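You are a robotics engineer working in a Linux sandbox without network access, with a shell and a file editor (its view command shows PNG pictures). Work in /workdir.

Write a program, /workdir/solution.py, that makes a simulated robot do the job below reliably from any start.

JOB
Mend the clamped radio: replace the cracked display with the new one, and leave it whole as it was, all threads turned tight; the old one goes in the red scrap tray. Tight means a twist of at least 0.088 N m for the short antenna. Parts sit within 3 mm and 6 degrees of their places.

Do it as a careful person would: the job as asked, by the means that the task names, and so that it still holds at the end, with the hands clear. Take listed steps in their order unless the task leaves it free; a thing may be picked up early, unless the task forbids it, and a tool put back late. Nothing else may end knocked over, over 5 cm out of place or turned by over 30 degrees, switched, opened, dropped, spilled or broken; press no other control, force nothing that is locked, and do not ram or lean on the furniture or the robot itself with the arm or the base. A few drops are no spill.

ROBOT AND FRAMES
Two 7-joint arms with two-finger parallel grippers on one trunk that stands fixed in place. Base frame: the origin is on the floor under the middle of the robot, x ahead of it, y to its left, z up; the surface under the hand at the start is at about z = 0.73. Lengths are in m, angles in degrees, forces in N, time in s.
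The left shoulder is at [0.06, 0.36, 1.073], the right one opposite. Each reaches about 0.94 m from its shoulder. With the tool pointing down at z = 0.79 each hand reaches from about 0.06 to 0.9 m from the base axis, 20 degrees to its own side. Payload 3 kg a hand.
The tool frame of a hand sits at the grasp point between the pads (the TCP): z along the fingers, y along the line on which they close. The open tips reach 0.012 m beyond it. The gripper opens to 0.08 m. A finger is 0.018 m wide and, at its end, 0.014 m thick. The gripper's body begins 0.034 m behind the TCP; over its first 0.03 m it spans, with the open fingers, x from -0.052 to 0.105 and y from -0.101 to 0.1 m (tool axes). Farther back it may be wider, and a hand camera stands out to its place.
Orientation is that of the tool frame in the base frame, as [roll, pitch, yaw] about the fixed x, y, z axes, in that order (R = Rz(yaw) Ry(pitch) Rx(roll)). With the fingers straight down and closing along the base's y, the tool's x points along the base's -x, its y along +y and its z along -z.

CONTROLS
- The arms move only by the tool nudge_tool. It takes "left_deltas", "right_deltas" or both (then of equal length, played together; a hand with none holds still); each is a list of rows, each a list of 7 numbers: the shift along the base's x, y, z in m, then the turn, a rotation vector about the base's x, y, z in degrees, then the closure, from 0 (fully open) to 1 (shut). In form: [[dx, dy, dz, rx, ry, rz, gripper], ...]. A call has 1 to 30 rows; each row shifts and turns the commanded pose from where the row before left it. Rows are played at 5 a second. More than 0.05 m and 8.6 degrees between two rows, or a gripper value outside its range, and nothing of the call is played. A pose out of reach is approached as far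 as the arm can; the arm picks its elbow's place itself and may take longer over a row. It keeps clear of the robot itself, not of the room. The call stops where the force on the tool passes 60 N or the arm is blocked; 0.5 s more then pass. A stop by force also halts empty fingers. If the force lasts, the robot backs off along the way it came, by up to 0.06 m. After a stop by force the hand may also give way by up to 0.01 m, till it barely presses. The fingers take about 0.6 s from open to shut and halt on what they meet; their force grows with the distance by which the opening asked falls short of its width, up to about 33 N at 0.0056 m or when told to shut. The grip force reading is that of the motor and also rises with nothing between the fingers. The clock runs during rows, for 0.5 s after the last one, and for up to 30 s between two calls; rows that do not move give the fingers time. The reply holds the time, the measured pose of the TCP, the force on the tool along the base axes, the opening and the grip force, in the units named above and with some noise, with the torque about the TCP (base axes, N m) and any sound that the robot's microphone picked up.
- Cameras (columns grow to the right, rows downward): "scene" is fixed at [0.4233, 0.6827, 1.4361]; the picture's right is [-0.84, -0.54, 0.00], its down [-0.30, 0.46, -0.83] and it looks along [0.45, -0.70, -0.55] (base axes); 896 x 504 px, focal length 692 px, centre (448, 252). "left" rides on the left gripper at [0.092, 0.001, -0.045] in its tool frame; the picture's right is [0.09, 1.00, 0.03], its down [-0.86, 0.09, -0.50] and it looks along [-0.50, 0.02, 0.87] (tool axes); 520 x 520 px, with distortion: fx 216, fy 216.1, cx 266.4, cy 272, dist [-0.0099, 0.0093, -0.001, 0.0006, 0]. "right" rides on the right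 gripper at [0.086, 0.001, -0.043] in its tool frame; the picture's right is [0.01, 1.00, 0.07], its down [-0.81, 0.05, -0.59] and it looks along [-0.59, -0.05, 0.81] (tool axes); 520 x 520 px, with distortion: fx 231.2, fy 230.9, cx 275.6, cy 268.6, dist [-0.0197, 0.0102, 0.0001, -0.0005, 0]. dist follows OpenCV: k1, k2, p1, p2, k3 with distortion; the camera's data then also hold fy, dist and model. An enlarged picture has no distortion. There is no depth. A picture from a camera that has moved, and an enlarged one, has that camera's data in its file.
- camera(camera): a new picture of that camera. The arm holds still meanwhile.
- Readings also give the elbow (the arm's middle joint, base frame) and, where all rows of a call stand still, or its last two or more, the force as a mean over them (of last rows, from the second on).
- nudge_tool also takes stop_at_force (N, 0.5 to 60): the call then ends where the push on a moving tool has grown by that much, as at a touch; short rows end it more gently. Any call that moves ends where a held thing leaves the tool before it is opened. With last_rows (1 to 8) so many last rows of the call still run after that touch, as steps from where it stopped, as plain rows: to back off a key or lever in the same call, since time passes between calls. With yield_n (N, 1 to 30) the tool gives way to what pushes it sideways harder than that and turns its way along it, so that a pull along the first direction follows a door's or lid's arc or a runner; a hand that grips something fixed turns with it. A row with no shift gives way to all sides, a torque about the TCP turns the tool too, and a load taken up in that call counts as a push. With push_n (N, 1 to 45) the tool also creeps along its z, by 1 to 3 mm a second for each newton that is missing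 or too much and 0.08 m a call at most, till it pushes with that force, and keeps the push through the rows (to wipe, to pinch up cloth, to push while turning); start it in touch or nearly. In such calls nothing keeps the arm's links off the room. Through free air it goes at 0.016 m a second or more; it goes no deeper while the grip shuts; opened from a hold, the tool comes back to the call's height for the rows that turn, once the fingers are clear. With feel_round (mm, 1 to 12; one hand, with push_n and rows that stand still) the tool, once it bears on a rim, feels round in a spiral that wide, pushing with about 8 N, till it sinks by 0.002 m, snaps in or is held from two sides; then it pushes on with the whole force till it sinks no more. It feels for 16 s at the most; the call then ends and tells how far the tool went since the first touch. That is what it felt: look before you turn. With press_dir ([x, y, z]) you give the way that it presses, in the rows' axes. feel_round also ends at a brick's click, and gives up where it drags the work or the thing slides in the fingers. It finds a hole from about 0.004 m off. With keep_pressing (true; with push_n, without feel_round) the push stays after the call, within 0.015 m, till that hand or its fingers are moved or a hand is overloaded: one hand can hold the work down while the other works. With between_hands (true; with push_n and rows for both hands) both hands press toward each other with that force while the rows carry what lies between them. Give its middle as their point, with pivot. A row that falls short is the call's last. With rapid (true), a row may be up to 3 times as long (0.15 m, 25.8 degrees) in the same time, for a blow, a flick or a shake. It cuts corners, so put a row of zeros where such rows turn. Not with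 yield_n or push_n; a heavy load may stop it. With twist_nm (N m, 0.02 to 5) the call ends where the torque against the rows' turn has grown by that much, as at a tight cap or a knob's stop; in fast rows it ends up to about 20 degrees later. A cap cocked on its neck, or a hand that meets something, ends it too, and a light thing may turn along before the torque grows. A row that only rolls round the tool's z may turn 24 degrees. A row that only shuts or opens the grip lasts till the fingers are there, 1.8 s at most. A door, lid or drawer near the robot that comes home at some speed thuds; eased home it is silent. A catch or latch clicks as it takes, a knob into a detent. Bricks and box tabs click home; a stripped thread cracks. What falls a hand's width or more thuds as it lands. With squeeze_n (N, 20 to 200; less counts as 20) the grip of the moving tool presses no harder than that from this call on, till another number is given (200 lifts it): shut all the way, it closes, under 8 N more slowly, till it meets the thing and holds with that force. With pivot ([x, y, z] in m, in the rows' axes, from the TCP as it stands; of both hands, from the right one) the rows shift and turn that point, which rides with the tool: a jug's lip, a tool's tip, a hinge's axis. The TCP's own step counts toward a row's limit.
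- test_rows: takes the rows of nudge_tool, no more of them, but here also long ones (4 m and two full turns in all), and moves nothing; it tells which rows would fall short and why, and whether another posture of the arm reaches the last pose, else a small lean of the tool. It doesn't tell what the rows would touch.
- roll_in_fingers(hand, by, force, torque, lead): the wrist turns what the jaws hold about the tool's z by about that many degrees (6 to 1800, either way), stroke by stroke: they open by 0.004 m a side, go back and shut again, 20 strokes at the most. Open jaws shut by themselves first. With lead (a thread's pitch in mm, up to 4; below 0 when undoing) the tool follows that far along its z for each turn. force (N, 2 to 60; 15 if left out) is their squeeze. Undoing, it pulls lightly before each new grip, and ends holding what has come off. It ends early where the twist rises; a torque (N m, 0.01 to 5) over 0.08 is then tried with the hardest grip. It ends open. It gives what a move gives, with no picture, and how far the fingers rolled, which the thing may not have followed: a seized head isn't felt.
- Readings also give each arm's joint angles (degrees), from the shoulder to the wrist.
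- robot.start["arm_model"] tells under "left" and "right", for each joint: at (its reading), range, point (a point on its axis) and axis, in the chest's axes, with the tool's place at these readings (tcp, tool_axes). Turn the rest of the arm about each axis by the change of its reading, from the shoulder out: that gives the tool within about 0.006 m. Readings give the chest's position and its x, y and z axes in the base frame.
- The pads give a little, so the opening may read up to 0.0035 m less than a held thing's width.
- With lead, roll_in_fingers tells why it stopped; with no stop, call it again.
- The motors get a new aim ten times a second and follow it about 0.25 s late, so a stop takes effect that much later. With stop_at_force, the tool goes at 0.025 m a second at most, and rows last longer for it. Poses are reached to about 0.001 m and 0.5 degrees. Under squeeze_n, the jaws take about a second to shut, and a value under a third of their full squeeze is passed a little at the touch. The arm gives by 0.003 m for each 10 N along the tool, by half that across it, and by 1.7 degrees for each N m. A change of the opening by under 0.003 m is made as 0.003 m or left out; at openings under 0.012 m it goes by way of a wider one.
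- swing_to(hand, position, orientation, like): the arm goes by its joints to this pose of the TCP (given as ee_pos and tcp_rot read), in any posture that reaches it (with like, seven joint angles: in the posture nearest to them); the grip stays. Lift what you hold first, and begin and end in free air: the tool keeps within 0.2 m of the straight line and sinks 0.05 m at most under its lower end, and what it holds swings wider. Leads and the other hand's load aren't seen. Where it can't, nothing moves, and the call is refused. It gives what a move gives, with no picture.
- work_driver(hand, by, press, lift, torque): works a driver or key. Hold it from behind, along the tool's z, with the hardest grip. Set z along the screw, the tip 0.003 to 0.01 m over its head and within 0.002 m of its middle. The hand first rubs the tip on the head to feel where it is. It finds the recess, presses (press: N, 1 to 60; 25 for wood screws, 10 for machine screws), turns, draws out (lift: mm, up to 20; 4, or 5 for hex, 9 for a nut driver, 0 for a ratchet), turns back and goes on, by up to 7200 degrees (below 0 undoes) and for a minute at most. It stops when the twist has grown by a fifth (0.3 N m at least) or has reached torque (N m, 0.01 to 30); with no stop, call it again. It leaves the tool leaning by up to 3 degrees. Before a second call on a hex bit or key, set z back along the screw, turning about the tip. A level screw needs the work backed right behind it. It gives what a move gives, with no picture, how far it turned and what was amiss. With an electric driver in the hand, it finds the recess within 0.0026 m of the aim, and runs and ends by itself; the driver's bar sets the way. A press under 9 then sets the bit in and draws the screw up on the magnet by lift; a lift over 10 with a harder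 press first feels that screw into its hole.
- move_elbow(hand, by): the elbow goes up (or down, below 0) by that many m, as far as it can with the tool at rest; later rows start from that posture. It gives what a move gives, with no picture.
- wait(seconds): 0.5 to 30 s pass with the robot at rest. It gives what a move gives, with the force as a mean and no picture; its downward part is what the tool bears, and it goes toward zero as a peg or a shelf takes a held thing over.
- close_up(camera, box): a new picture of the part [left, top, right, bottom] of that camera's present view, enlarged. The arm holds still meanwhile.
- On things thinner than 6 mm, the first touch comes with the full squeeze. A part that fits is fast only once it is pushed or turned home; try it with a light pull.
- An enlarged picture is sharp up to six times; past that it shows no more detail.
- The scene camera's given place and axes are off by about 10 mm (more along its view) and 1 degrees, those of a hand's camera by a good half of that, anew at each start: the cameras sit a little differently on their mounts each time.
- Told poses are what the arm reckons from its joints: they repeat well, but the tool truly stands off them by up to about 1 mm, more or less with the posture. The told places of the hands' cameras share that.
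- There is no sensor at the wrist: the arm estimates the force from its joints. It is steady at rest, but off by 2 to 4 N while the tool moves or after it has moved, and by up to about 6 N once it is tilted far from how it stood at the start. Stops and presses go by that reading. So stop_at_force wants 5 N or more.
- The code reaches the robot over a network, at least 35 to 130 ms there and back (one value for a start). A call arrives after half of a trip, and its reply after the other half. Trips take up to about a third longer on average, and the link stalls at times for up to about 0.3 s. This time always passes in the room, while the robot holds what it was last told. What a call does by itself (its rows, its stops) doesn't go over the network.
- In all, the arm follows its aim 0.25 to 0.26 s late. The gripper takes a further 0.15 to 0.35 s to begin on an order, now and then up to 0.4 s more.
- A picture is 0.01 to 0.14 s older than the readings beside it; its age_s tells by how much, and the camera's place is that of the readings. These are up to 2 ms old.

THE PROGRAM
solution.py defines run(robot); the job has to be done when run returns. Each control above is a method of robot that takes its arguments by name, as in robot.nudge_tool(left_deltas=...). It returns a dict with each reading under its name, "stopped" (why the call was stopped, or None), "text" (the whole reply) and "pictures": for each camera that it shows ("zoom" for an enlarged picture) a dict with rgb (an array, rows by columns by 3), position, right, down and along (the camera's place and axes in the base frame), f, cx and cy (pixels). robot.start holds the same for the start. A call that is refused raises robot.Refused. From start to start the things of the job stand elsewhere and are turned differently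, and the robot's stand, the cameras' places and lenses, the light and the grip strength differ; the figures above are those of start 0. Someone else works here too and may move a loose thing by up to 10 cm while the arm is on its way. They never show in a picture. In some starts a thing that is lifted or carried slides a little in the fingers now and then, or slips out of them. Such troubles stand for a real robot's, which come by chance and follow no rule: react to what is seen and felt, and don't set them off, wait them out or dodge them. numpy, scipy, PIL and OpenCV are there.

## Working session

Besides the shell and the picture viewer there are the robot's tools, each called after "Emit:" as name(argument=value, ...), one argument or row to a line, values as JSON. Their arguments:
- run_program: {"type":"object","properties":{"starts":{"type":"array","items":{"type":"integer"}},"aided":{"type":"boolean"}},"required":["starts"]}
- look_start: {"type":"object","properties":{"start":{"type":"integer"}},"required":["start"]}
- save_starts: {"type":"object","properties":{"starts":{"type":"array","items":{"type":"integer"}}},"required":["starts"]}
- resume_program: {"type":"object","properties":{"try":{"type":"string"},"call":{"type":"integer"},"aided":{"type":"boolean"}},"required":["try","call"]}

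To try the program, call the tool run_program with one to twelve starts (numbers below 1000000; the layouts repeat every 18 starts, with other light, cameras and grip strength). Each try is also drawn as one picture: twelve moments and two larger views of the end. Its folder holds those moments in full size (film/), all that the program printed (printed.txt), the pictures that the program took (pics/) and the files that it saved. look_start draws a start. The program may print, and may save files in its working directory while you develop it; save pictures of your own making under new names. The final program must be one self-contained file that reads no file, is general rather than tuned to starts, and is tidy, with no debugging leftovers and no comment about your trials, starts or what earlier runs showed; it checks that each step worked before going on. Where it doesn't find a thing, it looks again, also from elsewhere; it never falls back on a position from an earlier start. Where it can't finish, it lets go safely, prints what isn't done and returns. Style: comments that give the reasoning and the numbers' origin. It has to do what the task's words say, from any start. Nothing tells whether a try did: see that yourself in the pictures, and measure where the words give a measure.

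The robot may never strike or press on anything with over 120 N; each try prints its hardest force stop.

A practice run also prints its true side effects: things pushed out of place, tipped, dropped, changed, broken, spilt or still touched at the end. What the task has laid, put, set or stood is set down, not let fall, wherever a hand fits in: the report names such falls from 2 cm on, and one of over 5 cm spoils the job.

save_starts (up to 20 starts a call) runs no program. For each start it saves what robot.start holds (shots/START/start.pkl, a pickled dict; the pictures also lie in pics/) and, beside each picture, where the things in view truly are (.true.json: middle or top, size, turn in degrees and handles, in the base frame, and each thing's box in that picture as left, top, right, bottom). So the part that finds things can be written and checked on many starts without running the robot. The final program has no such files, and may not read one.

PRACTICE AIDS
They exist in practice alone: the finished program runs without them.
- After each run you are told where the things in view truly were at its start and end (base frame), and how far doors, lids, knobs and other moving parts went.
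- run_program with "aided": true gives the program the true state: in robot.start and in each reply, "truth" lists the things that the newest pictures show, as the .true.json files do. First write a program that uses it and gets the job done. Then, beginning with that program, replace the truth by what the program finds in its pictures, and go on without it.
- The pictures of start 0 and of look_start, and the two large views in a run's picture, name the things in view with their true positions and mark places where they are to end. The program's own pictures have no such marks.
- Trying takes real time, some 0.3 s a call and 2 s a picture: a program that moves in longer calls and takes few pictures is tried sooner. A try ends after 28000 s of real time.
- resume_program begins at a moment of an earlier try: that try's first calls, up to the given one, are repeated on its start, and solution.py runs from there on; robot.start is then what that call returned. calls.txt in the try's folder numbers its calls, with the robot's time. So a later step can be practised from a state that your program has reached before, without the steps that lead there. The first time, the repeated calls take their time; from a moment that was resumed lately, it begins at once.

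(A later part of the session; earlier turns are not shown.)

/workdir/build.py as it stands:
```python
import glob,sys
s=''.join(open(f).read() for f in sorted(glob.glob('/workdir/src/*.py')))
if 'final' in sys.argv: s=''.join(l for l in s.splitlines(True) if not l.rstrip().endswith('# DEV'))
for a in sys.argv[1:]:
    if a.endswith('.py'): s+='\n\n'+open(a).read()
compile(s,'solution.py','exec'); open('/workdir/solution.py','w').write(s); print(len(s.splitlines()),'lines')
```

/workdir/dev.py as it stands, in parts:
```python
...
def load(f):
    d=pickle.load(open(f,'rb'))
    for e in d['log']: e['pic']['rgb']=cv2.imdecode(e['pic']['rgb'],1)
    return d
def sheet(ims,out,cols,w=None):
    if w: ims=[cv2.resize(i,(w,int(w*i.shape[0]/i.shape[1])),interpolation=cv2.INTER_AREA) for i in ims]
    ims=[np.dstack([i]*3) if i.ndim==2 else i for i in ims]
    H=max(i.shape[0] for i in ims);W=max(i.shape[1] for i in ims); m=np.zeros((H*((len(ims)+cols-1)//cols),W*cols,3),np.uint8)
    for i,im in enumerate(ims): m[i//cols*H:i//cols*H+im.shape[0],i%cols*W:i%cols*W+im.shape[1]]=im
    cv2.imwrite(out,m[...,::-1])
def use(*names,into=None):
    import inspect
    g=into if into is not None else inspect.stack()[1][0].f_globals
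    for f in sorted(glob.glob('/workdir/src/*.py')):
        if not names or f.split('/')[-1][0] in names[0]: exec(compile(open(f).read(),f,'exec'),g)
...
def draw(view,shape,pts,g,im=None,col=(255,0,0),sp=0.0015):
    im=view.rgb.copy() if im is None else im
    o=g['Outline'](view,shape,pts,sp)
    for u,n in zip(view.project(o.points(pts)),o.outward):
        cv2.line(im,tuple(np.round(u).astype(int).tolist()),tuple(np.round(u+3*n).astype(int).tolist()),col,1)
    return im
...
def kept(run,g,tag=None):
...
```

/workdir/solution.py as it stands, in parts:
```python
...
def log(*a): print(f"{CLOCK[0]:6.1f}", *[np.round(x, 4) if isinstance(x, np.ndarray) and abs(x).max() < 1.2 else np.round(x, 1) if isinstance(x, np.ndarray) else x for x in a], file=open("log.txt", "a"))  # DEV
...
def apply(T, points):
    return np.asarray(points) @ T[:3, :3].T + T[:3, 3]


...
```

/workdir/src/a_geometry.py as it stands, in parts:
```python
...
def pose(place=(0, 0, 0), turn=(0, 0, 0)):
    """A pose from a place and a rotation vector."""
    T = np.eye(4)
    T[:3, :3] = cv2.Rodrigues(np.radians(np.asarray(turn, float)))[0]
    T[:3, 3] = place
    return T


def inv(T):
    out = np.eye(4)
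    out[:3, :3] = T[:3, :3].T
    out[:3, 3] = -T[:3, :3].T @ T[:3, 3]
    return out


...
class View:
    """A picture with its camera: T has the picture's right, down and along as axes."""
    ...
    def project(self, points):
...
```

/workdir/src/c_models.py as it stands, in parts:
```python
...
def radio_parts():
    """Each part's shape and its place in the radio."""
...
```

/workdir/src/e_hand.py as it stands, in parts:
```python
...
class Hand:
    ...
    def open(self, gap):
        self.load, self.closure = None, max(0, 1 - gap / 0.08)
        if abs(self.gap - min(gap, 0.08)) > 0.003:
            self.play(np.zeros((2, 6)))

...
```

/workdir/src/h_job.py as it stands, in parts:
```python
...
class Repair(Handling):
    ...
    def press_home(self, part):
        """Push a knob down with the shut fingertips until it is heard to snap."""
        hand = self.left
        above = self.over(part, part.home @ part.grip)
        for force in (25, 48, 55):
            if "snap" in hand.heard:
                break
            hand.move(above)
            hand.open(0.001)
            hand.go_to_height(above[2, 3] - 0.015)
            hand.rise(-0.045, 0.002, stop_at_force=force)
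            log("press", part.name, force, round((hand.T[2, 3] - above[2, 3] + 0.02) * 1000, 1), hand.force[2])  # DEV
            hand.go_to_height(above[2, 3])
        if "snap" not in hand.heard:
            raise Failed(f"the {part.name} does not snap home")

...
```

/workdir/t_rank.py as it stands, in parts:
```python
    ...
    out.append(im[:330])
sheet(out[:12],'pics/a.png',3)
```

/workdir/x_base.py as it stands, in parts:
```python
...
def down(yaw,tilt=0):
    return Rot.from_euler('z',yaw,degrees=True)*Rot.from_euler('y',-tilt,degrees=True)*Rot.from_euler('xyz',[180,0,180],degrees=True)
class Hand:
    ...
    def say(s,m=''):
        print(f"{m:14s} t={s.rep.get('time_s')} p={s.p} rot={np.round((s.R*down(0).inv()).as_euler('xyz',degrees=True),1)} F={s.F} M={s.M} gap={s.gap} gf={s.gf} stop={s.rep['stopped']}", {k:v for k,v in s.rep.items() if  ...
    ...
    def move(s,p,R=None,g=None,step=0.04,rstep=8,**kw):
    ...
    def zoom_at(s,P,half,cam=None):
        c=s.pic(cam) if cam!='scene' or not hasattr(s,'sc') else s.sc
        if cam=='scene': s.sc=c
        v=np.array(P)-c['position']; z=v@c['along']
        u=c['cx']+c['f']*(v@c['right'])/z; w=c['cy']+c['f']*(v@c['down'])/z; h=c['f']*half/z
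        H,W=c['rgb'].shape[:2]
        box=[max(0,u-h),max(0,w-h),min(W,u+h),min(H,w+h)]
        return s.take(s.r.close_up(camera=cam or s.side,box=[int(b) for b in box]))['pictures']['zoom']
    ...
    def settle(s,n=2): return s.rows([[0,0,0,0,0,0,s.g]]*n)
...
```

```bash
cd /workdir && sed -i 's/hand.open(0.001)/hand.open(0)/' src/h_job.py && python3 build.py
```

```text
1475 lines
```

Emit:
run_program(
  starts=[0,1,2,3,4,5,8,9],
)

```text
start 0: the program ran to its end; ended at 290 s after 137 calls; force stops 0; side effects: none; picture: runs/017_start0/film.png
truly, at the start (base frame, m): new display middle [0.9, -0.13, 0.75], turned 23.0 degrees; radio housing middle [0.699, 0.078, 0.825], turned -87.0 degrees; channel knob middle [0.706, 0.076, 0.897], turned -87.0 degrees; volume knob middle [0.707, 0.057, 0.896], turned -87.0 degrees; short antenna middle [0.705, 0.099, 0.93], turned -87.0 degrees; cracked display middle [0.692, 0.077, 0.856], turned -87.0 degrees; red scrap tray top [0.671, -0.069, 0.734], turned -139.0 degrees; brush cap middle [0.578, 0.395, 0.749], turned 93.0 degrees; scrap tray middle [0.671, -0.069, 0.741], turned -139.0 degrees; display holder middle [0.78, -0.185, 0.738], turned 35.0 degrees; tube cap middle [0.563, 0.467, 0.74], turned 137.0 degrees; battery pocket middle [0.602, -0.517, 0.755], turned -122.0 degrees
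truly, at the end (base frame, m): new display middle [0.9, -0.13, 0.75], turned 23.0 degrees; radio housing middle [0.532, 0.12, 0.791], turned -87.0 degrees; channel knob middle [0.572, 0.26, 0.74], turned -57.0 degrees; volume knob middle [0.66, 0.23, 0.738], turned -132.0 degrees; short antenna middle [0.592, 0.179, 0.773], turned -93.0 degrees; cracked display middle [0.672, -0.069, 0.754], turned -72.0 degrees; red scrap tray top [0.671, -0.069, 0.734], turned -139.0 degrees; bottle cap middle [0.516, 0.537, 0.742], turned 121.0 degrees; brush cap middle [0.578, 0.395, 0.749], turned 93.0 degrees; tube cap middle [0.563, 0.467, 0.74], turned 137.0 degrees
Stopped: no hand can take the new display as it lies. Not done: fit the new display; fit the housing; fit the channel knob; fit the volume knob; fit the antenna; take the hands away

start 1: the program ran to its end; ended at 623 s after 269 calls; force stops 0; side effects: none; picture: runs/017_start1/film.png
truly, at the start (base frame, m): new display middle [0.761, 0.014, 0.743], turned 4.0 degrees; radio housing middle [0.71, 0.104, 0.818], turned -82.0 degrees; channel knob middle [0.717, 0.103, 0.889], turned -82.0 degrees; volume knob middle [0.72, 0.084, 0.888], turned -82.0 degrees; short antenna middle [0.714, 0.125, 0.922], turned -82.0 degrees; cracked display middle [0.703, 0.103, 0.848], turned -82.0 degrees; red scrap tray top [0.536, 0.047, 0.726], turned -78.0 degrees; scrap tray middle [0.536, 0.047, 0.734], turned -78.0 degrees
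truly, at the end (base frame, m): new display middle [0.703, 0.102, 0.848], turned -82.0 degrees; radio housing middle [0.709, 0.104, 0.817], turned -82.0 degrees; channel knob middle [0.717, 0.103, 0.889], turned -81.0 degrees; volume knob middle [0.72, 0.084, 0.888], turned -80.0 degrees; short antenna middle [0.714, 0.125, 0.922], turned -102.0 degrees; cracked display middle [0.538, 0.047, 0.747], turned -82.0 degrees; red scrap tray top [0.538, 0.046, 0.726], turned -78.0 degrees; brush cap middle [0.51, 0.437, 0.743], turned 134.0 degrees; tube cap middle [0.509, 0.363, 0.733], turned 145.0 degrees; bottle cap middle [0.53, 0.5, 0.736], turned 128.0 degrees
The radio is mended.

start 2: the program ran to its end; ended at 502 s after 294 calls; force stops 0; side effects: none; picture: runs/017_start2/film.png
truly, at the start (base frame, m): new display middle [0.654, 0.005, 0.733], turned -175.0 degrees; radio housing middle [0.627, 0.117, 0.802], turned -90.0 degrees; channel knob middle [0.634, 0.115, 0.867], turned -90.0 degrees; volume knob middle [0.634, 0.097, 0.865], turned -90.0 degrees; short antenna middle [0.634, 0.137, 0.897], turned -90.0 degrees; cracked display middle [0.62, 0.117, 0.829], turned -90.0 degrees; red scrap tray top [0.529, -0.051, 0.719], turned 100.0 degrees; scrap tray middle [0.529, -0.051, 0.726], turned 100.0 degrees; display holder middle [0.735, -0.104, 0.722], turned 48.0 degrees; brush cap middle [0.556, 0.435, 0.736], turned 85.0 degrees
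truly, at the end (base frame, m): new display middle [0.655, 0.336, 0.72], turned 16.0 degrees; radio housing middle [0.441, 0.209, 0.77], turned -89.0 degrees; channel knob middle [0.46, 0.128, 0.724], turned -164.0 degrees; volume knob middle [0.591, 0.269, 0.723], turned -134.0 degrees; short antenna middle [0.522, 0.221, 0.755], turned -66.0 degrees; cracked display middle [0.53, -0.049, 0.737], turned -89.0 degrees; red scrap tray top [0.529, -0.051, 0.719], turned 100.0 degrees; swab tube middle [0.644, 0.419, 0.751], turned -77.0 degrees; antenna holder middle [0.758, 0.3, 0.726], turned -94.0 degrees; brush cap middle [0.556, 0.435, 0.736], turned 85.0 degrees; air blower middle [0.763, 0.477, 0.769], turned -106.0 degrees; dusting brush middle [0.613, 0.524, 0.757], turned -50.0 degrees; tube cap middle [0.511, 0.463, 0.725], turned 73.0 degrees; cleaner bottle middle [0.778, 0.538, 0.761], turned -87.0 degrees; bottle cap middle [0.441, 0.516, 0.728], turned 142.0 degrees; cleaning caddy middle [0.558, 0.662, 0.729], turned -90.0 degrees
Stopped: no hand can take the new display as it lies. Not done: fit the new display; fit the housing; fit the channel knob; fit the volume knob; fit the antenna; take the hands away

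start 3: the program ran to its end; ended at 303 s after 134 calls; force stops 0; side effects: none; picture: runs/017_start3/film.png
truly, at the start (base frame, m): new display middle [0.681, 0.127, 0.746], turned 142.0 degrees; radio housing middle [0.618, 0.053, 0.82], turned -92.0 degrees; channel knob middle [0.625, 0.05, 0.891], turned -92.0 degrees; volume knob middle [0.624, 0.032, 0.89], turned -92.0 degrees; short antenna middle [0.626, 0.073, 0.924], turned -92.0 degrees; cracked display middle [0.611, 0.053, 0.851], turned -92.0 degrees; red scrap tray top [0.503, -0.098, 0.729], turned 93.0 degrees; brush cap middle [0.573, 0.377, 0.744], turned 66.0 degrees; swab tube middle [0.629, 0.46, 0.758], turned -44.0 degrees; dusting brush middle [0.573, 0.497, 0.763], turned -110.0 degrees
truly, at the end (base frame, m): radio housing middle [0.491, 0.29, 0.786], turned -91.0 degrees; channel knob middle [0.46, 0.079, 0.736], turned -167.0 degrees; volume knob middle [0.551, 0.191, 0.734], turned -62.0 degrees; short antenna middle [0.451, 0.21, 0.769], turned -114.0 degrees; cracked display middle [0.506, -0.099, 0.75], turned -91.0 degrees; red scrap tray top [0.504, -0.1, 0.729], turned 93.0 degrees; bottle cap middle [0.517, 0.477, 0.737], turned 71.0 degrees; tube cap middle [0.536, 0.424, 0.735], turned 65.0 degrees; dusting brush middle [0.573, 0.497, 0.763], turned -110.0 degrees; brush cap middle [0.573, 0.377, 0.744], turned 66.0 degrees; battery pocket middle [0.518, -0.588, 0.748], turned -101.0 degrees
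Stopped: no hand can take the new display as it lies. Not done: fit the new display; fit the housing; fit the channel knob; fit the volume knob; fit the antenna; take the hands away

start 4: the program ran to its end; ended at 661 s after 354 calls; force stops 0; side effects: none; picture: runs/017_start4/film.png
truly, at the start (base frame, m): new display middle [0.506, -0.213, 0.749], turned 76.0 degrees; radio housing middle [0.558, 0.008, 0.827], turned -92.0 degrees; channel knob middle [0.565, 0.006, 0.901], turned -92.0 degrees; volume knob middle [0.564, -0.013, 0.9], turned -92.0 degrees; short antenna middle [0.566, 0.028, 0.935], turned -92.0 degrees; cracked display middle [0.551, 0.008, 0.859], turned -92.0 degrees; red scrap tray top [0.652, -0.075, 0.731], turned 82.0 degrees; swab tube middle [0.594, 0.315, 0.76], turned -78.0 degrees; display holder middle [0.707, -0.217, 0.736], turned 43.0 degrees; tube cap middle [0.425, 0.361, 0.737], turned 115.0 degrees; air blower middle [0.663, 0.361, 0.777], turned -145.0 degrees; brush cap middle [0.497, 0.416, 0.746], turned 85.0 degrees
truly, at the end (base frame, m): new display middle [0.551, 0.008, 0.859], turned -92.0 degrees; radio housing middle [0.558, 0.008, 0.827], turned -93.0 degrees; channel knob middle [0.565, 0.006, 0.901], turned -92.0 degrees; volume knob middle [0.564, -0.013, 0.9], turned -91.0 degrees; short antenna middle [0.566, 0.028, 0.936], turned 142.0 degrees; cracked display middle [0.653, -0.076, 0.753], turned -92.0 degrees; red scrap tray top [0.652, -0.075, 0.732], turned 82.0 degrees; tube cap middle [0.425, 0.361, 0.737], turned 115.0 degrees; bottle cap middle [0.449, 0.439, 0.74], turned 130.0 degrees; brush cap middle [0.497, 0.416, 0.746], turned 85.0 degrees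; dusting brush middle [0.587, 0.49, 0.765], turned -91.0 degrees; battery pocket middle [0.454, -0.641, 0.759], turned -56.0 degrees; cleaner bottle middle [0.619, 0.434, 0.769], turned -75.0 degrees; swab tube middle [0.594, 0.315, 0.76], turned -78.0 degrees
The radio is mended.

start 5: the program ran to its end; ended at 328 s after 190 calls; force stops 0; side effects: none; picture: runs/017_start5/film.png
truly, at the start (base frame, m): new display middle [0.728, -0.049, 0.742], turned -177.0 degrees; radio housing middle [0.712, 0.068, 0.811], turned -105.0 degrees; channel knob middle [0.718, 0.064, 0.877], turned -105.0 degrees; volume knob middle [0.713, 0.045, 0.876], turned -105.0 degrees; short antenna middle [0.724, 0.086, 0.907], turned -105.0 degrees; cracked display middle [0.705, 0.07, 0.839], turned -105.0 degrees; red scrap tray top [0.812, -0.031, 0.728], turned -81.0 degrees
truly, at the end (base frame, m): new display middle [0.728, -0.049, 0.742], turned -177.0 degrees; radio housing middle [0.57, 0.16, 0.78], turned -105.0 degrees; channel knob middle [0.631, 0.29, 0.733], turned -105.0 degrees; volume knob middle [0.709, 0.25, 0.732], turned -134.0 degrees; short antenna middle [0.642, 0.202, 0.764], turned 103.0 degrees; cracked display middle [0.791, 0.2, 0.742], turned -119.0 degrees; red scrap tray top [0.812, -0.031, 0.728], turned -81.0 degrees; battery pocket middle [0.489, -0.547, 0.756], turned -105.0 degrees; battery pocket middle [0.569, -0.568, 0.756], turned -117.0 degrees
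Stopped: no hand can bring the cracked display to the tray. Not done: put the cracked display in the tray; fit the new display; fit the housing; fit the channel knob; fit the volume knob; fit the antenna; take the hands away

start 8: the program ran to its end; ended at 398 s after 260 calls; force stops 0; side effects: none; picture: runs/017_start8/film.png
truly, at the start (base frame, m): new display middle [0.824, -0.046, 0.71], turned -46.0 degrees; radio housing middle [0.603, 0.111, 0.78], turned -86.0 degrees; channel knob middle [0.61, 0.109, 0.846], turned -86.0 degrees; volume knob middle [0.612, 0.091, 0.844], turned -86.0 degrees; short antenna middle [0.609, 0.131, 0.876], turned -86.0 degrees; cracked display middle [0.596, 0.11, 0.808], turned -86.0 degrees; red scrap tray top [0.507, -0.059, 0.696], turned -117.0 degrees; scrap tray middle [0.507, -0.059, 0.703], turned -117.0 degrees; swab tube middle [0.545, 0.444, 0.725], turned -86.0 degrees; battery pocket middle [0.609, -0.425, 0.75], turned -120.0 degrees; brush cap middle [0.483, 0.47, 0.711], turned 144.0 degrees; tube cap middle [0.37, 0.44, 0.701], turned 75.0 degrees; dusting brush middle [0.589, 0.502, 0.73], turned -74.0 degrees
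truly, at the end (base frame, m): new display middle [0.824, -0.046, 0.71], turned -46.0 degrees; radio housing middle [0.603, 0.111, 0.78], turned -86.0 degrees; channel knob middle [0.61, 0.109, 0.846], turned -86.0 degrees; volume knob middle [0.612, 0.091, 0.844], turned -86.0 degrees; short antenna middle [0.481, 0.24, 0.732], turned 128.0 degrees; cracked display middle [0.596, 0.11, 0.808], turned -86.0 degrees; red scrap tray top [0.507, -0.059, 0.696], turned -117.0 degrees; battery pocket middle [0.609, -0.425, 0.75], turned -120.0 degrees
Stopped: the volume knob was not found. Not done: take off the volume knob; take off the channel knob; take off the housing; put the cracked display in the tray; fit the new display; fit the housing; fit the channel knob; fit the volume knob; fit the antenna; take the hands away

start 9: the program ran to its end; ended at 318 s after 234 calls; force stops 0; side effects: none; picture: runs/017_start9/film.png
truly, at the start (base frame, m): new display middle [0.744, -0.114, 0.755], turned 58.0 degrees; radio housing middle [0.691, 0.044, 0.823], turned -80.0 degrees; channel knob middle [0.698, 0.043, 0.889], turned -80.0 degrees; volume knob middle [0.702, 0.025, 0.888], turned -80.0 degrees; short antenna middle [0.694, 0.065, 0.919], turned -80.0 degrees; cracked display middle [0.684, 0.042, 0.851], turned -80.0 degrees; red scrap tray top [0.817, 0.011, 0.741], turned -119.0 degrees; swab tube middle [0.662, 0.372, 0.774], turned -131.0 degrees; brush cap middle [0.501, 0.407, 0.758], turned 46.0 degrees; tube cap middle [0.408, 0.392, 0.747], turned 101.0 degrees; dusting brush middle [0.534, 0.475, 0.779], turned -114.0 degrees; air blower middle [0.756, 0.353, 0.792], turned -76.0 degrees; bottle cap middle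 [0.413, 0.465, 0.75], turned 61.0 degrees
truly, at the end (base frame, m): new display middle [0.744, -0.114, 0.755], turned 58.0 degrees; radio housing middle [0.511, 0.059, 0.792], turned -80.0 degrees; channel knob middle [0.52, 0.2, 0.746], turned -80.0 degrees; volume knob middle [0.609, 0.19, 0.744], turned -110.0 degrees; short antenna middle [0.571, 0.117, 0.776], turned 8.0 degrees; cracked display middle [0.571, 0.27, 0.755], turned -80.0 degrees; red scrap tray top [0.817, 0.011, 0.741], turned -119.0 degrees; tube cap middle [0.408, 0.392, 0.747], turned 101.0 degrees; bottle cap middle [0.413, 0.465, 0.75], turned 61.0 degrees; brush cap middle [0.501, 0.407, 0.758], turned 46.0 degrees; dusting brush middle [0.534, 0.475, 0.779], turned -114.0 degrees
Stopped: no hand can bring the cracked display to the tray. Not done: put the cracked display in the tray; fit the new display; fit the housing; fit the channel knob; fit the volume knob; fit the antenna; take the hands away
```

```bash
cd /workdir; for s in 0 2 3 5 9; do echo "#### $s"; sed -n '/===== put the cracked/,$p' runs/017_start$s/log.txt | cut -c1-200 | awk '/short:/{n++; if(n>3)next} {print}' | tail -32; grep -c short: runs/017_start$s/log.txt; done; echo "#### 8"; sed -n '/===== take off the vol/,$p' runs/017_start8/log.txt | grep -v candidate | cut -c1-200
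```

```text
#### 0
 259.0 ===== put the cracked display in the tray
 268.6 close cracked display 0.0429 0.0434 [-0.07 -1.17 -0.29]
 269.6 pulled cracked display [-0.3  0.5  0.4] [ 0.0052 -0.0999 -0.    ]
 269.6 hold cracked display 0.71 [ 0.5414 -0.0132  0.7348] [0.1 1.5 0.1]
 274.6 placing cracked display left [ 0.6672 -0.0701  0.7714] [ 0.7 -1.4 18.1 98.4] 0 0.02
 277.7 still scrap tray 0.98 [1.2 2.2 0. ] 0.2
 282.4 set down cracked display -0.3
 284.7 still cracked display 0.96 [1.1771 0.093  0.    ] 0.0
 284.7 ===== fit the new display
 290.1 short: right hand would fall short: row 2, 3, 4 (row 2: joint 7 at its end (1 is at the shoulder); short by 0.063 m and 15.0 degrees; another posture of the 
 290.1 short: right hand would fall short: row 2, 3, 4 (row 2: joint 7 at its end (1 is at the shoulder); short by 0.063 m and 15.0 degrees; another posture of the 
2
#### 2
 349.9 !! thud stopped in row 21 (left hand): the held thing left the tool; the commanded pose is now the [0.559  0.0947 0.9244]
 349.9 RECOVER new display
 387.1   candidate new display 0.71 5 [0.5046 0.0892 0.719 ] [ 0.9323 -0.3617  0.    ] -21
 387.1   candidate new display 0.63 5 [0.5047 0.0894 0.719 ] [ 0.9325 -0.3613  0.    ] -21
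 387.1   candidate new display 0.33 5 [0.506  0.0927 0.719 ] [ 0.9329 -0.3602  0.    ] -21
 387.1   candidate new display 0.2 5 [0.5213 0.0104 0.7509] [-0. -0. -1.] -260
 387.1   candidate new display 0.17 4 [ 0.5837 -0.0303  0.7509] [ 0. -0. -1.] -170
 387.1 locate new display 0.71 [0.5046 0.0892 0.719 ]
 395.2 placing new display left [0.6549 0.3379 0.7286] [  9.6   2.8 106.  153.1] 0 0.02
 395.2 carry new display left [ -3.6  -9.3 -21.2  54.8] 0.008
 400.1 still new display 0.95 [ 1.1 -1.7  0. ] 0.1
 407.9 close new display 0.041 0.0421 [-1.02 -1.    0.7 ]
 420.1 set down new display 2.4
 422.4 still new display 0.94 [-2.9 -0.4  0. ] 0.4
 427.8 placing new display left [0.6549 0.3379 0.7286] [  9.6   2.8 106.  153.1] 0 0.02
 427.8 carry new display left [  9.6   2.7 105.7 152.5] 0.02
 433.5 still new display 0.95 [-0.2399  0.0704  0.    ] 0.1
 438.8 close new display 0.041 0.0418 [-0.4 -1.3  0.9]
 446.2 set down new display -0.1
 448.5 still new display 0.9 [1.1602 0.0762 0.    ] 0.0
 453.8 placing new display left [0.6549 0.3379 0.7286] [  9.6   2.8 106.  153.1] 0 0.02
 453.8 carry new display left [  9.6   2.8 106.3 153.4] 0.02
 459.5 still new display 0.86 [-0.0526  0.1459  0.    ] 0.0
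 464.7 close new display 0.041 0.0418 [ 0.3 -1.6  0.9]
 472.1 set down new display 0.1
 474.4 still new display 0.94 [-0.4474 -0.0068  0.    ] 0.2
 479.8 placing new display left [0.6549 0.3379 0.7286] [  9.6   2.8 106.  153.1] 0 0.02
 479.8 carry new display left [  9.6   2.8 106.5 153.7] 0.02
 485.5 still new display 0.87 [0.0438 0.2952 0.    ] 0.0
 492.1 close new display 0.041 0.0418 [-0.06 -0.26  0.27]
 499.5 set down new display 0.2
 502.2 still new display 0.86 [0.964  0.1243 0.    ] 0.1
3
#### 3
 271.3 ===== put the cracked display in the tray
 281.6 close cracked display 0.0417 0.0422 [0.4 0.8 1.2]
 282.6 pulled cracked display [ 0.1  0.  -0.1] [0. 0. 0.]
 282.6 hold cracked display 0.73 [1.5 0.  0.4] [-0.   1.5  0.2]
 287.7 placing cracked display left [ 0.5013 -0.0982  0.7679] [-0.1 -1.3 -0.8 90.3] 0 0.02
 290.8 still scrap tray 0.95 [ 3.3 -0.7  0. ] 0.0
 295.5 set down cracked display -1.9
 297.9 still cracked display 0.93 [ 0.4329 -0.2725  0.    ] 0.2
 297.9 ===== fit the new display
0
#### 5
 288.2 ===== put the cracked display in the tray
 297.8 close cracked display 0.0429 0.0432 [3.8 0.1 0.6]
 298.8 pulled cracked display [ 0.   0.2 -0.5] [0.0251 0.0968 0.5   ]
 298.8 hold cracked display 0.66 [ 1.8 -0.   0.2] [-0.   1.2  0.1]
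 303.9 placing cracked display left [0.7876 0.2014 0.7595] [ -0.7  -1.2 -29.3  28. ] 0 0.02
 312.2 set down cracked display -1.4
 314.5 still cracked display 0.82 [ 0.8898 -0.0304  0.    ] 0.4
0
#### 9
 277.3 ===== put the cracked display in the tray
 287.7 close cracked display 0.0415 0.042 [-0.19  0.45 -0.4 ]
 288.7 pulled cracked display [ 0.   0.  -0.2] [-0.2148  0.0623 -0.0005]
 288.7 hold cracked display 0.69 [ 1.0618  0.0433 -0.3396] [-0.2783  1.122   0.3028]
 293.6 placing cracked display left [0.5662 0.2692 0.7689] [ 0.1 -1.3 10.4 65.6] 0 0.02
 301.6 set down cracked display -0.1
 303.9 still cracked display 0.89 [ 0.4784 -0.1583  0.    ] 0.3
0
#### 8
 214.7 ===== take off the volume knob
 222.7 close volume knob 0.0 0.0175 [-0.55  0.64  1.12]
 222.7 RECOVER volume knob
 327.1 locate volume knob 0.31 [0.5881 0.5015 0.6936]
 362.1 locate volume knob 0.37 [ 0.7111 -0.0134  0.7023]
 397.1 locate volume knob 0.36 [0.4825 0.2398 0.6936]
```

```bash
cd /workdir && sed -n '1,/===== take off the vol/p' runs/017_start8/log.txt | grep -v candidate | cut -c1-250; sed -n 60,90p runs/017_start8/calls.txt | tr '\n' ';'; python3 - <<'E'
import pickle,numpy as np
s=pickle.load(open('shots/8/start.pkl','rb')); print(s['arm_model'])
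E
```

```text
   0.0 ===== find the radio, the tray and the new display
  11.1 mount left [ 1.9 -4.4 -6.1] 0.96
  26.3 radio 0.63 [0.604  0.111  0.6953] [0.9611 0.9611 0.9174]
  41.9 radio 0.77 [0.6029 0.1111 0.6948] 4.3 [0.9794 0.9794 0.9165]
  41.9 leaflet 0.76 [0.8717 0.1125 0.6948] [0.9633 0.9932 0.9352]
  41.9 locate scrap tray 0.75 [ 0.5093 -0.0576  0.6948]
  68.6 locate new display 0.63 [ 0.8241 -0.0449  0.6948]
  68.6 ===== take off the antenna
  85.7 close antenna 0.0135 0.0161 [3.4 0.3 0.2]
  86.7 pulled antenna [1.9 0.1 0. ] [-0.0919 -0.1075 -0.4996]
  86.7 hold antenna 0.38 [ 5.4 -0.7 -3.4] [-0.  -2.3 -0. ]
 161.8 roll {} -921.0 0.0224 [-3.4  0.6  4. ]
 168.3 close antenna 0.0135 0.0161 [0.32 0.48 0.67]
 199.3 !! None it has come off its thread and is still held [0.6085 0.1309 0.9036]
 199.3 roll {} -340.0 0.0134 [-3.4 -0.2  9.5]
 201.3 short: left hand would fall short: row 1, 2, 3 (row 1: joint 7 at its end (1 is at the shoulder); short by 0.029 m and 62.0 degrees; another posture of the a
 201.3 short: left hand would fall short: row 1, 2, 3 (row 1: joint 2, 7 at its end (1 is at the shoulder); short by 0.089 m and 35.0 degrees; another posture of th
 201.3 short: left hand would fall short: row 1, 2, 3 (row 1: joint 2, 7 at its end (1 is at the shoulder); short by 0.106 m and 52.0 degrees; another posture of th
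 201.3 short: left hand would fall short: row 1, 2, 3 (row 1: joint 7 at its end (1 is at the shoulder); short by 0.039 m and 64.0 degrees; another posture of the a
 201.3 short: left hand would fall short: row 1, 2, 3 (row 1: joint 7 at its end (1 is at the shoulder); short by 0.039 m and 59.0 degrees; another posture of the a
 201.3 short: left hand would fall short: row 1, 2, 3 (row 1: joint 2, 7 at its end (1 is at the shoulder); short by 0.036 m and 53.0 degrees; another posture of th
 201.3 short: left hand would fall short: row 1, 2, 3 (row 1: joint 2, 7 at its end (1 is at the shoulder); short by 0.036 m and 49.0 degrees; another posture of th
 201.3 short: left hand would fall short: row 1, 2, 3, 4 (row 1: joint 2, 7 at its end (1 is at the shoulder); short by 0.056 m and 53.0 degrees; another posture of
 201.3 short: left hand would fall short: row 1, 2, 3, 4, 5 (row 1: joint 2, 7 at its end (1 is at the shoulder); short by 0.033 m and 44.0 degrees; another posture
 201.3 short: left hand would fall short: row 1, 2, 3, 4 (row 1: joint 2, 7 at its end (1 is at the shoulder); short by 0.056 m and 61.0 degrees; another posture of
 201.3 short: left hand would fall short: row 1, 2, 3, 4, 5 (row 1: joint 7 at its end (1 is at the shoulder); short by 0.034 m and 38.0 degrees; another posture of
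 201.3 short: left hand would fall short: row 1, 2, 3 (row 1: joint 2, 7 at its end (1 is at the shoulder); short by 0.026 m and 61.0 degrees; another posture of th
 201.3 short: left hand would fall short: row 1, 2, 3 (row 1: joint 2, 7 at its end (1 is at the shoulder); short by 0.027 m and 57.0 degrees; another posture of th
 201.3 short: left hand would fall short: row 1, 2, 3 (row 1: joint 2, 7 at its end (1 is at the shoulder); short by 0.05 m and 16.0 degrees; another posture of the
 201.3 short: left hand would fall short: row 1, 2, 3 (row 1: joint 2, 7 at its end (1 is at the shoulder); short by 0.084 m and 34.0 degrees; another posture of th
 201.3 short: left hand would fall short: row 1, 2, 3 (row 1: joint 2, 7 at its end (1 is at the shoulder); short by 0.036 m and 58.0 degrees; another posture of th
 201.3 short: left hand would fall short: row 1, 2, 3 (row 1: joint 2, 7 at its end (1 is at the shoulder); short by 0.035 m and 53.0 degrees; another posture of th
 201.3 short: left hand would fall short: row 1, 2, 3, 4 (row 1: joint 2, 7 at its end (1 is at the shoulder); short by 0.049 m and 45.0 degrees; another posture of
 201.3 short: left hand would fall short: row 1, 2, 3 (row 1: joint 7 at its end (1 is at the shoulder); short by 0.035 m and 48.0 degrees; another posture of the a
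 201.3 short: left hand would fall short: row 1, 2, 3, 4 (row 1: joint 2, 7 at its end (1 is at the shoulder); short by 0.052 m and 53.0 degrees; another posture of
 201.3 short: left hand would fall short: row 1, 2, 3, 4, 5 (row 1: joint 7 at its end (1 is at the shoulder); short by 0.034 m and 44.0 degrees; another posture of
 201.3 short: left hand would fall short: row 1, 2, 3, 4 (row 1: joint 2, 7 at its end (1 is at the shoulder); short by 0.054 m and 61.0 degrees; another posture of
 201.3 short: left hand would fall short: row 1, 2, 3, 4, 5 (row 1: joint 2, 7 at its end (1 is at the shoulder); short by 0.03 m and 37.0 degrees; another posture 
 201.3 short: left hand would fall short: row 1, 2, 3 (row 1: joint 2, 7 at its end (1 is at the shoulder); short by 0.032 m and 61.0 degrees; another posture of th
 201.3 placing antenna left [0.482  0.2408 0.753 ] [   0.     0.2 -210.9 -150.1] 0 0.02
 212.1 set down antenna -2.6
 214.7 still antenna 0.78 [1.1 1.4 0. ] 0.0
 214.7 ===== take off the volume knob
60 163.2 s nudge_tool;61 165.5 s nudge_tool;62 168.3 s nudge_tool;63 199.3 s roll_in_fingers;64 201.3 s nudge_tool;65 201.4 s test_rows;66 201.5 s test_rows;67 201.6 s test_rows;68 201.7 s test_rows;69 201.8 s test_rows;70 201.9 s test_rows;71 202.0 s test_rows;72 202.1 s test_rows;73 202.2 s test_rows;74 202.3 s test_rows;75 202.4 s test_rows;76 202.5 s test_rows;77 202.6 s test_rows;78 202.7 s test_rows;79 202.8 s test_rows;80 202.9 s test_rows;81 203.0 s test_rows;82 203.1 s test_rows;83 203.2 s test_rows;84 203.3 s test_rows;85 203.4 s test_rows;86 203.5 s test_rows;87 203.6 s test_rows;88 203.7 s test_rows;89 203.8 s test_rows;90 207.3 s nudge_tool;{'left': {'at': [5.98, -23.22, 8.64, 142.58, 3.85, 60.52, 11.99], 'range': [[-164.0, 164.0], [-99.0, 99.0], [-164.0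, 164.0], [6.0, 174.0], [-164.0, 164.0], [-33.0, 179.0], [-209.0, 119.0]], 'point': [[0.06, 0.36, 0.0], [0.06, 0.36, 0.0], [-0.0639, 0.373, 0.2904], [0.0093, 0.3528, 0.3226], [0.3746, 0.2694, 0.2048], [0.3746, 0.2694, 0.2048], [0.4606, 0.2512, 0.0977]], 'axis': [[0.0, 0.0, -1.0], [0.1041, 0.9946, 0.0], [0.3922, -0.0411, -0.919], [0.2403, 0.9689, 0.0593], [-0.851, 0.1809, 0.493], [0.2084, 0.978, 0.0009], [0.0008, -0.0011, 1.0]], 'slides': [False, False, False, False, False, False, False], 'tcp': [0.4605, 0.2513, -0.0023], 'tool_axes': [[-1.0, 0.0006, 0.0008], [0.0006, 1.0, 0.0011], [-0.0008, 0.0011, -1.0]]}, 'right': {'at': [13.08, -11.17, 6.59, 130.33, 1.44, 60.8, 18.89], 'range': [[-164.0, 164.0], [-99.0, 99.0], [-164.0, 164.0], [6.0, 174.0], [-164.0, 164.0], [-33.0, 179.0], [-209.0, 119.0]], 'point': [[0.06, -0.36, 0.0], [0.06, -0.36, 0.0], [0.0004, -0.3739, 0.31], [0.0765, -0.3464, 0.3259], [0.4311, -0.2233, 0.2104], [0.4311, -0.2233, 0.2104], [0.5144, -0.1949, 0.1034]], 'axis': [[0.0, 0.0, 1.0], [-0.2263, 0.9741, 0.0], [-0.1887, -0.0439, 0.981], [-0.3345, 0.9421, -0.0222], [0.826, 0.2818, -0.4882], [-0.323, 0.9464, -0.0004], [-0.0003, -0.0005, -1.0]], 'slides': [False, False, False, False, False, False, False], 'tcp': [0.5144, -0.1949, 0.0034], 'tool_axes': [[-1.0, 0.0008, 0.0003], [0.0008, 1.0, -0.0005], [-0.0003, -0.0005, -1.0]]}}
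```

View /workdir/runs/017_start8/film.png

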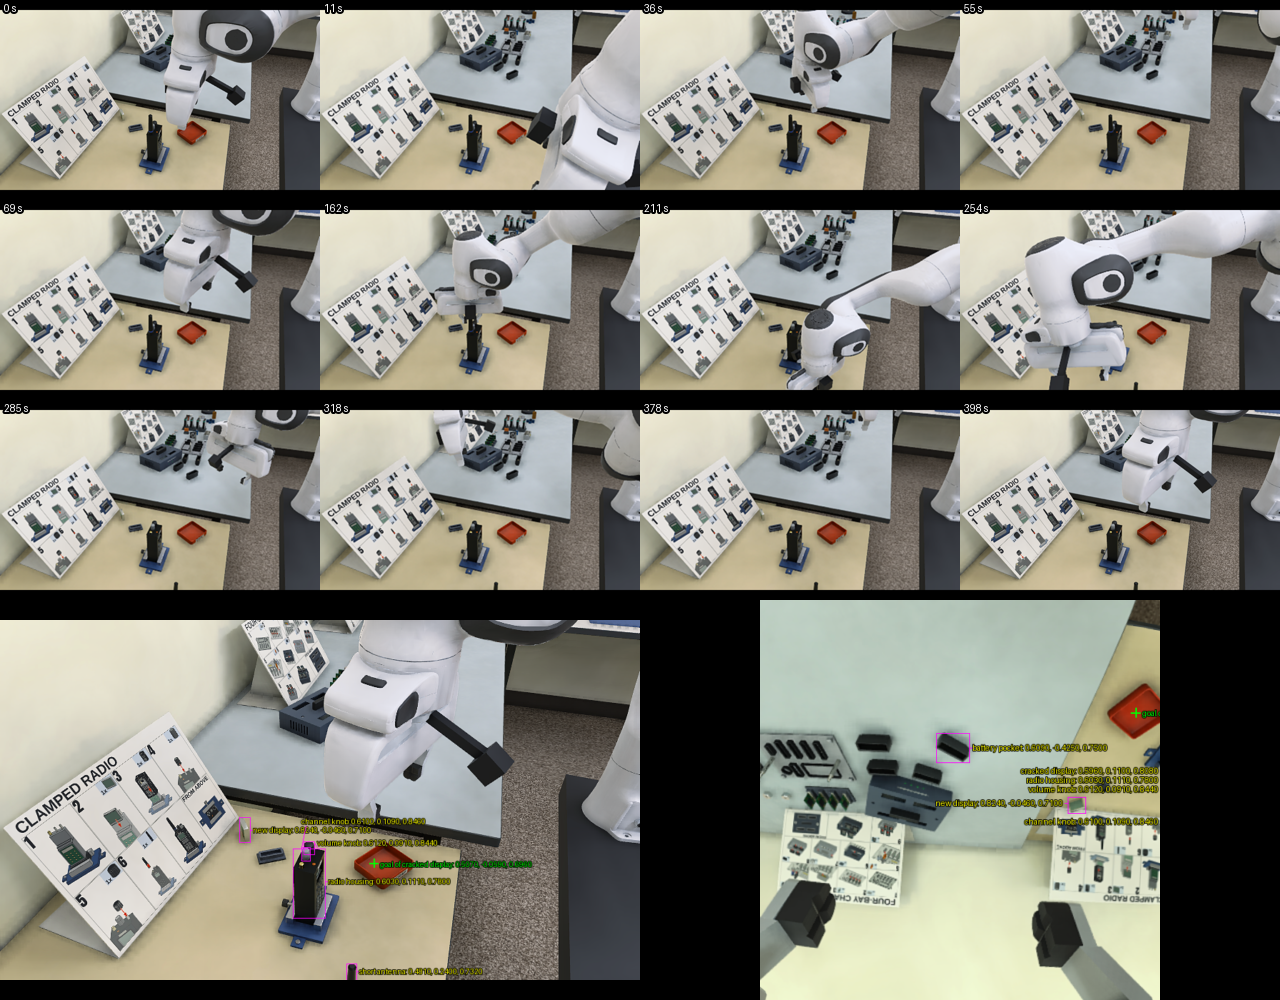

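```bash
cd /workdir
cat x_base.py > solution.py && cat >> solution.py <<'E'
def run(robot):
    h=Hand(robot,'left'); c=np.array(robot.start['pictures']['scene']['position']); out=[]
    p=np.array([0.55,0.2,1.0]); v=c-(p+[0,0,0.06]); az=np.degrees(np.arctan2(v[1],v[0])); el=np.degrees(np.arcsin(v[2]/np.linalg.norm(v)))
    lean=Rot.from_rotvec(np.cross(v,[0,0,1])/np.linalg.norm(v[:2])*el,degrees=True); print(az,el)
    h.move(p+[0,0,0.08],down(0))
    for yaw in (az-90,az-180,az-270):
        h.move(p+[0,0,0.06]-lean.apply([0,0,0.06]),lean*down(yaw)); h.settle(); h.say()
        out.append((h.p,h.R.as_matrix(),h.q,h.zoom_at(h.p-0.1*h.R.as_matrix()[:,2],0.16,'scene')))
    pickle.dump(out,open('hand.pkl','wb'))
E
```

```text
(no output)
```

Emit:
run_program(
  starts=[8],
  aided=true,
)

```text
start 8: the program ran to its end; ended at 14 s after 11 calls; force stops 0; side effects: none; picture: runs/018_start8/film.png
truly, at the start (base frame, m): new display middle [0.824, -0.046, 0.71], turned -46.0 degrees; radio housing middle [0.603, 0.111, 0.78], turned -86.0 degrees; channel knob middle [0.61, 0.109, 0.846], turned -86.0 degrees; volume knob middle [0.612, 0.091, 0.844], turned -86.0 degrees; short antenna middle [0.609, 0.131, 0.876], turned -86.0 degrees; cracked display middle [0.596, 0.11, 0.808], turned -86.0 degrees; red scrap tray top [0.507, -0.059, 0.696], turned -117.0 degrees; scrap tray middle [0.507, -0.059, 0.703], turned -117.0 degrees; swab tube middle [0.545, 0.444, 0.725], turned -86.0 degrees; battery pocket middle [0.609, -0.425, 0.75], turned -120.0 degrees; brush cap middle [0.483, 0.47, 0.711], turned 144.0 degrees; tube cap middle [0.37, 0.44, 0.701], turned 75.0 degrees; dusting brush middle [0.589, 0.502, 0.73], turned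 -74.0 degrees
truly, at the end (base frame, m): new display middle [0.824, -0.046, 0.71], turned -46.0 degrees; radio housing middle [0.603, 0.111, 0.78], turned -86.0 degrees; channel knob middle [0.61, 0.109, 0.846], turned -86.0 degrees; volume knob middle [0.612, 0.091, 0.844], turned -86.0 degrees; short antenna middle [0.609, 0.131, 0.876], turned -86.0 degrees; cracked display middle [0.596, 0.11, 0.808], turned -86.0 degrees; red scrap tray top [0.507, -0.059, 0.696], turned -117.0 degrees; swab tube middle [0.545, 0.444, 0.725], turned -86.0 degrees; brush cap middle [0.483, 0.47, 0.711], turned 144.0 degrees; dusting brush middle [0.589, 0.502, 0.73], turned -74.0 degrees; scrap tray middle [0.507, -0.059, 0.703], turned -117.0 degrees; tube cap middle [0.37, 0.44, 0.701], turned 75.0 degrees; air blower middle [0.708, 0.474, 0.741], turned -37.0 degrees; battery pocket middle [0.609, -0.425, 0.75], turned -120.0 degrees; antenna holder middle [0.755, 0.395, 0.703], turned -140.0 degrees; bottle cap middle [0.386, 0.503, 0.704], turned 117.0 degrees
112.1037909913513 35.0463760099685
               t=5.5 p=[0.5366 0.2313 1.0103] rot=[35.  -0.1 22.1] F=[-0.6  0.6  0.2] M=[ 0.27 -0.05 -0.11] gap=0.08 gf=0.0 stop=None {}
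               t=9.8 p=[0.5367 0.2329 1.0111] rot=[ -0.1  35.3 -68. ] F=[-0.3  0.8 -1.3] M=[ 0.4  -0.15  0.01] gap=0.08 gf=0.1 stop=None {}
               t=14.0 p=[0.537  0.2319 1.0105] rot=[ -35.3    0.  -157.9] F=[-0.2  0.6 -0.8] M=[0.13 0.01 0.02] gap=0.08 gf=0.1 stop=None {}
```

```bash
cd /workdir && cat > t_hand.py <<'E'
from dev import *; use('abcde')
ims=[]
for n,(p,R,q,pic) in enumerate(pickle.load(open('runs/018_start8/hand.pkl','rb'))):
    v=View(pic); T=pose(p); T[:3,:3]=R; im=v.rgb.copy(); a=Y if n==1 else X
    for u in range(-120,121,20):
        for z in range(-300,21,20):
            cv2.circle(im,tuple(np.round(v.project(apply(T,(u*a+z*Z)/1000))).astype(int).tolist()),3 if u%100==0 and z%100==0 else 1,(255,0,0),-1)
    cv2.putText(im,'+',tuple(np.round(v.project(apply(T,0.13*a))).astype(int).tolist()),0,1,(255,0,0),2)
    ims.append(im); print(q)
sheet(ims,'pics/a.png',3,640)
E
python3 t_hand.py
```

```text
[9.6, 9.7, 15.3, 115.1, -25.6, 83.7, 56.8]
[5.1, 10.0, 20.0, 114.9, -26.4, 84.5, -33.0]
[0.3, 10.5, 25.1, 114.8, -27.2, 84.8, -122.1]
```

View /workdir/pics/a.png

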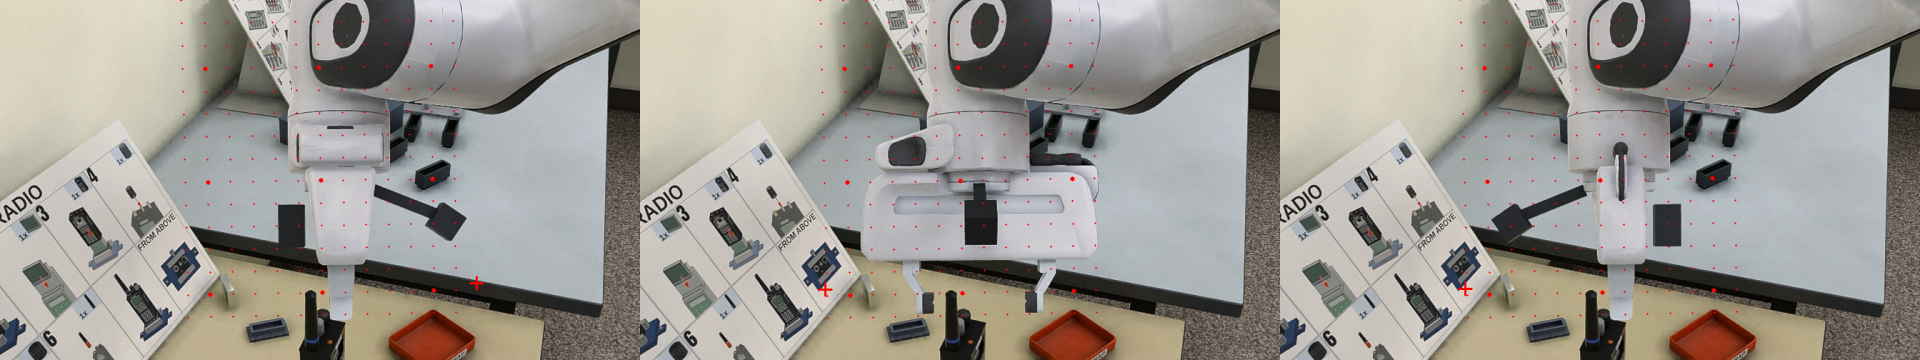

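```bash
cd /workdir
cat > t_hold.py <<'E'
from dev import *; use('abcde'); import sys
ims=[]
for run in sys.argv[2:]:
    for t,c,(name,pts,hold,v) in kept(run,globals(),'hold'):
        if sys.argv[1] not in name: continue
        sh=radio_parts()[name.replace('new','cracked')][0]; sh.points=pts
        im=draw(v,sh,apply(hold,pts),globals()); cv2.putText(im,f'{run[5:]} {c}',(10,30),0,1,(255,255,0),2); ims.append(im)
sheet(ims[:12],'pics/a.png',4,420)
E
python3 t_hold.py antenna runs/014_start14 runs/014_start12 runs/017_start1 runs/017_start4; python3 - <<'E'
from dev import *; use('a')
for n in range(0,36,3):
    s=pickle.load(open(f'shots/{n+2}/start.pkl','rb'))
    for side in('left','right'):
        T=pose(s[side+'_ee_pos'],Rotation.from_euler('xyz',s[side+'_tcp_rot'],degrees=True).as_rotvec(degrees=True)); print(n+2,(apply(inv(T),s['pictures'][side]['position'])*1000).round(),end=' ')
E
```

```text
2 [ 91.  -3. -45.] 2 [ 92.   2. -50.] 5 [ 90.  -1. -43.] 5 [ 90.   1. -46.] 8 [ 90.   5. -41.] 8 [ 88.   1. -49.] 11 [ 92.  -1. -45.] 11 [ 84.  -3. -44.] 14 [ 82.  -4. -43.] 14 [ 84.   3. -46.] 17 [ 88.   2. -45.] 17 [ 90.   2. -47.] 20 [ 90.  -2. -43.] 20 [ 88.  -0. -50.] 23 [ 83.  -4. -41.] 23 [ 83.   4. -47.] 26 [ 88.   1. -45.] 26 [ 90.   6. -47.] 29 [ 90.   3. -44.] 29 [ 85.   2. -46.] 32 [ 82.  -5. -42.] 32 [ 91.  -5. -48.] 35 [ 89.  -3. -42.] 35 [ 91.   4. -47.] 
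```

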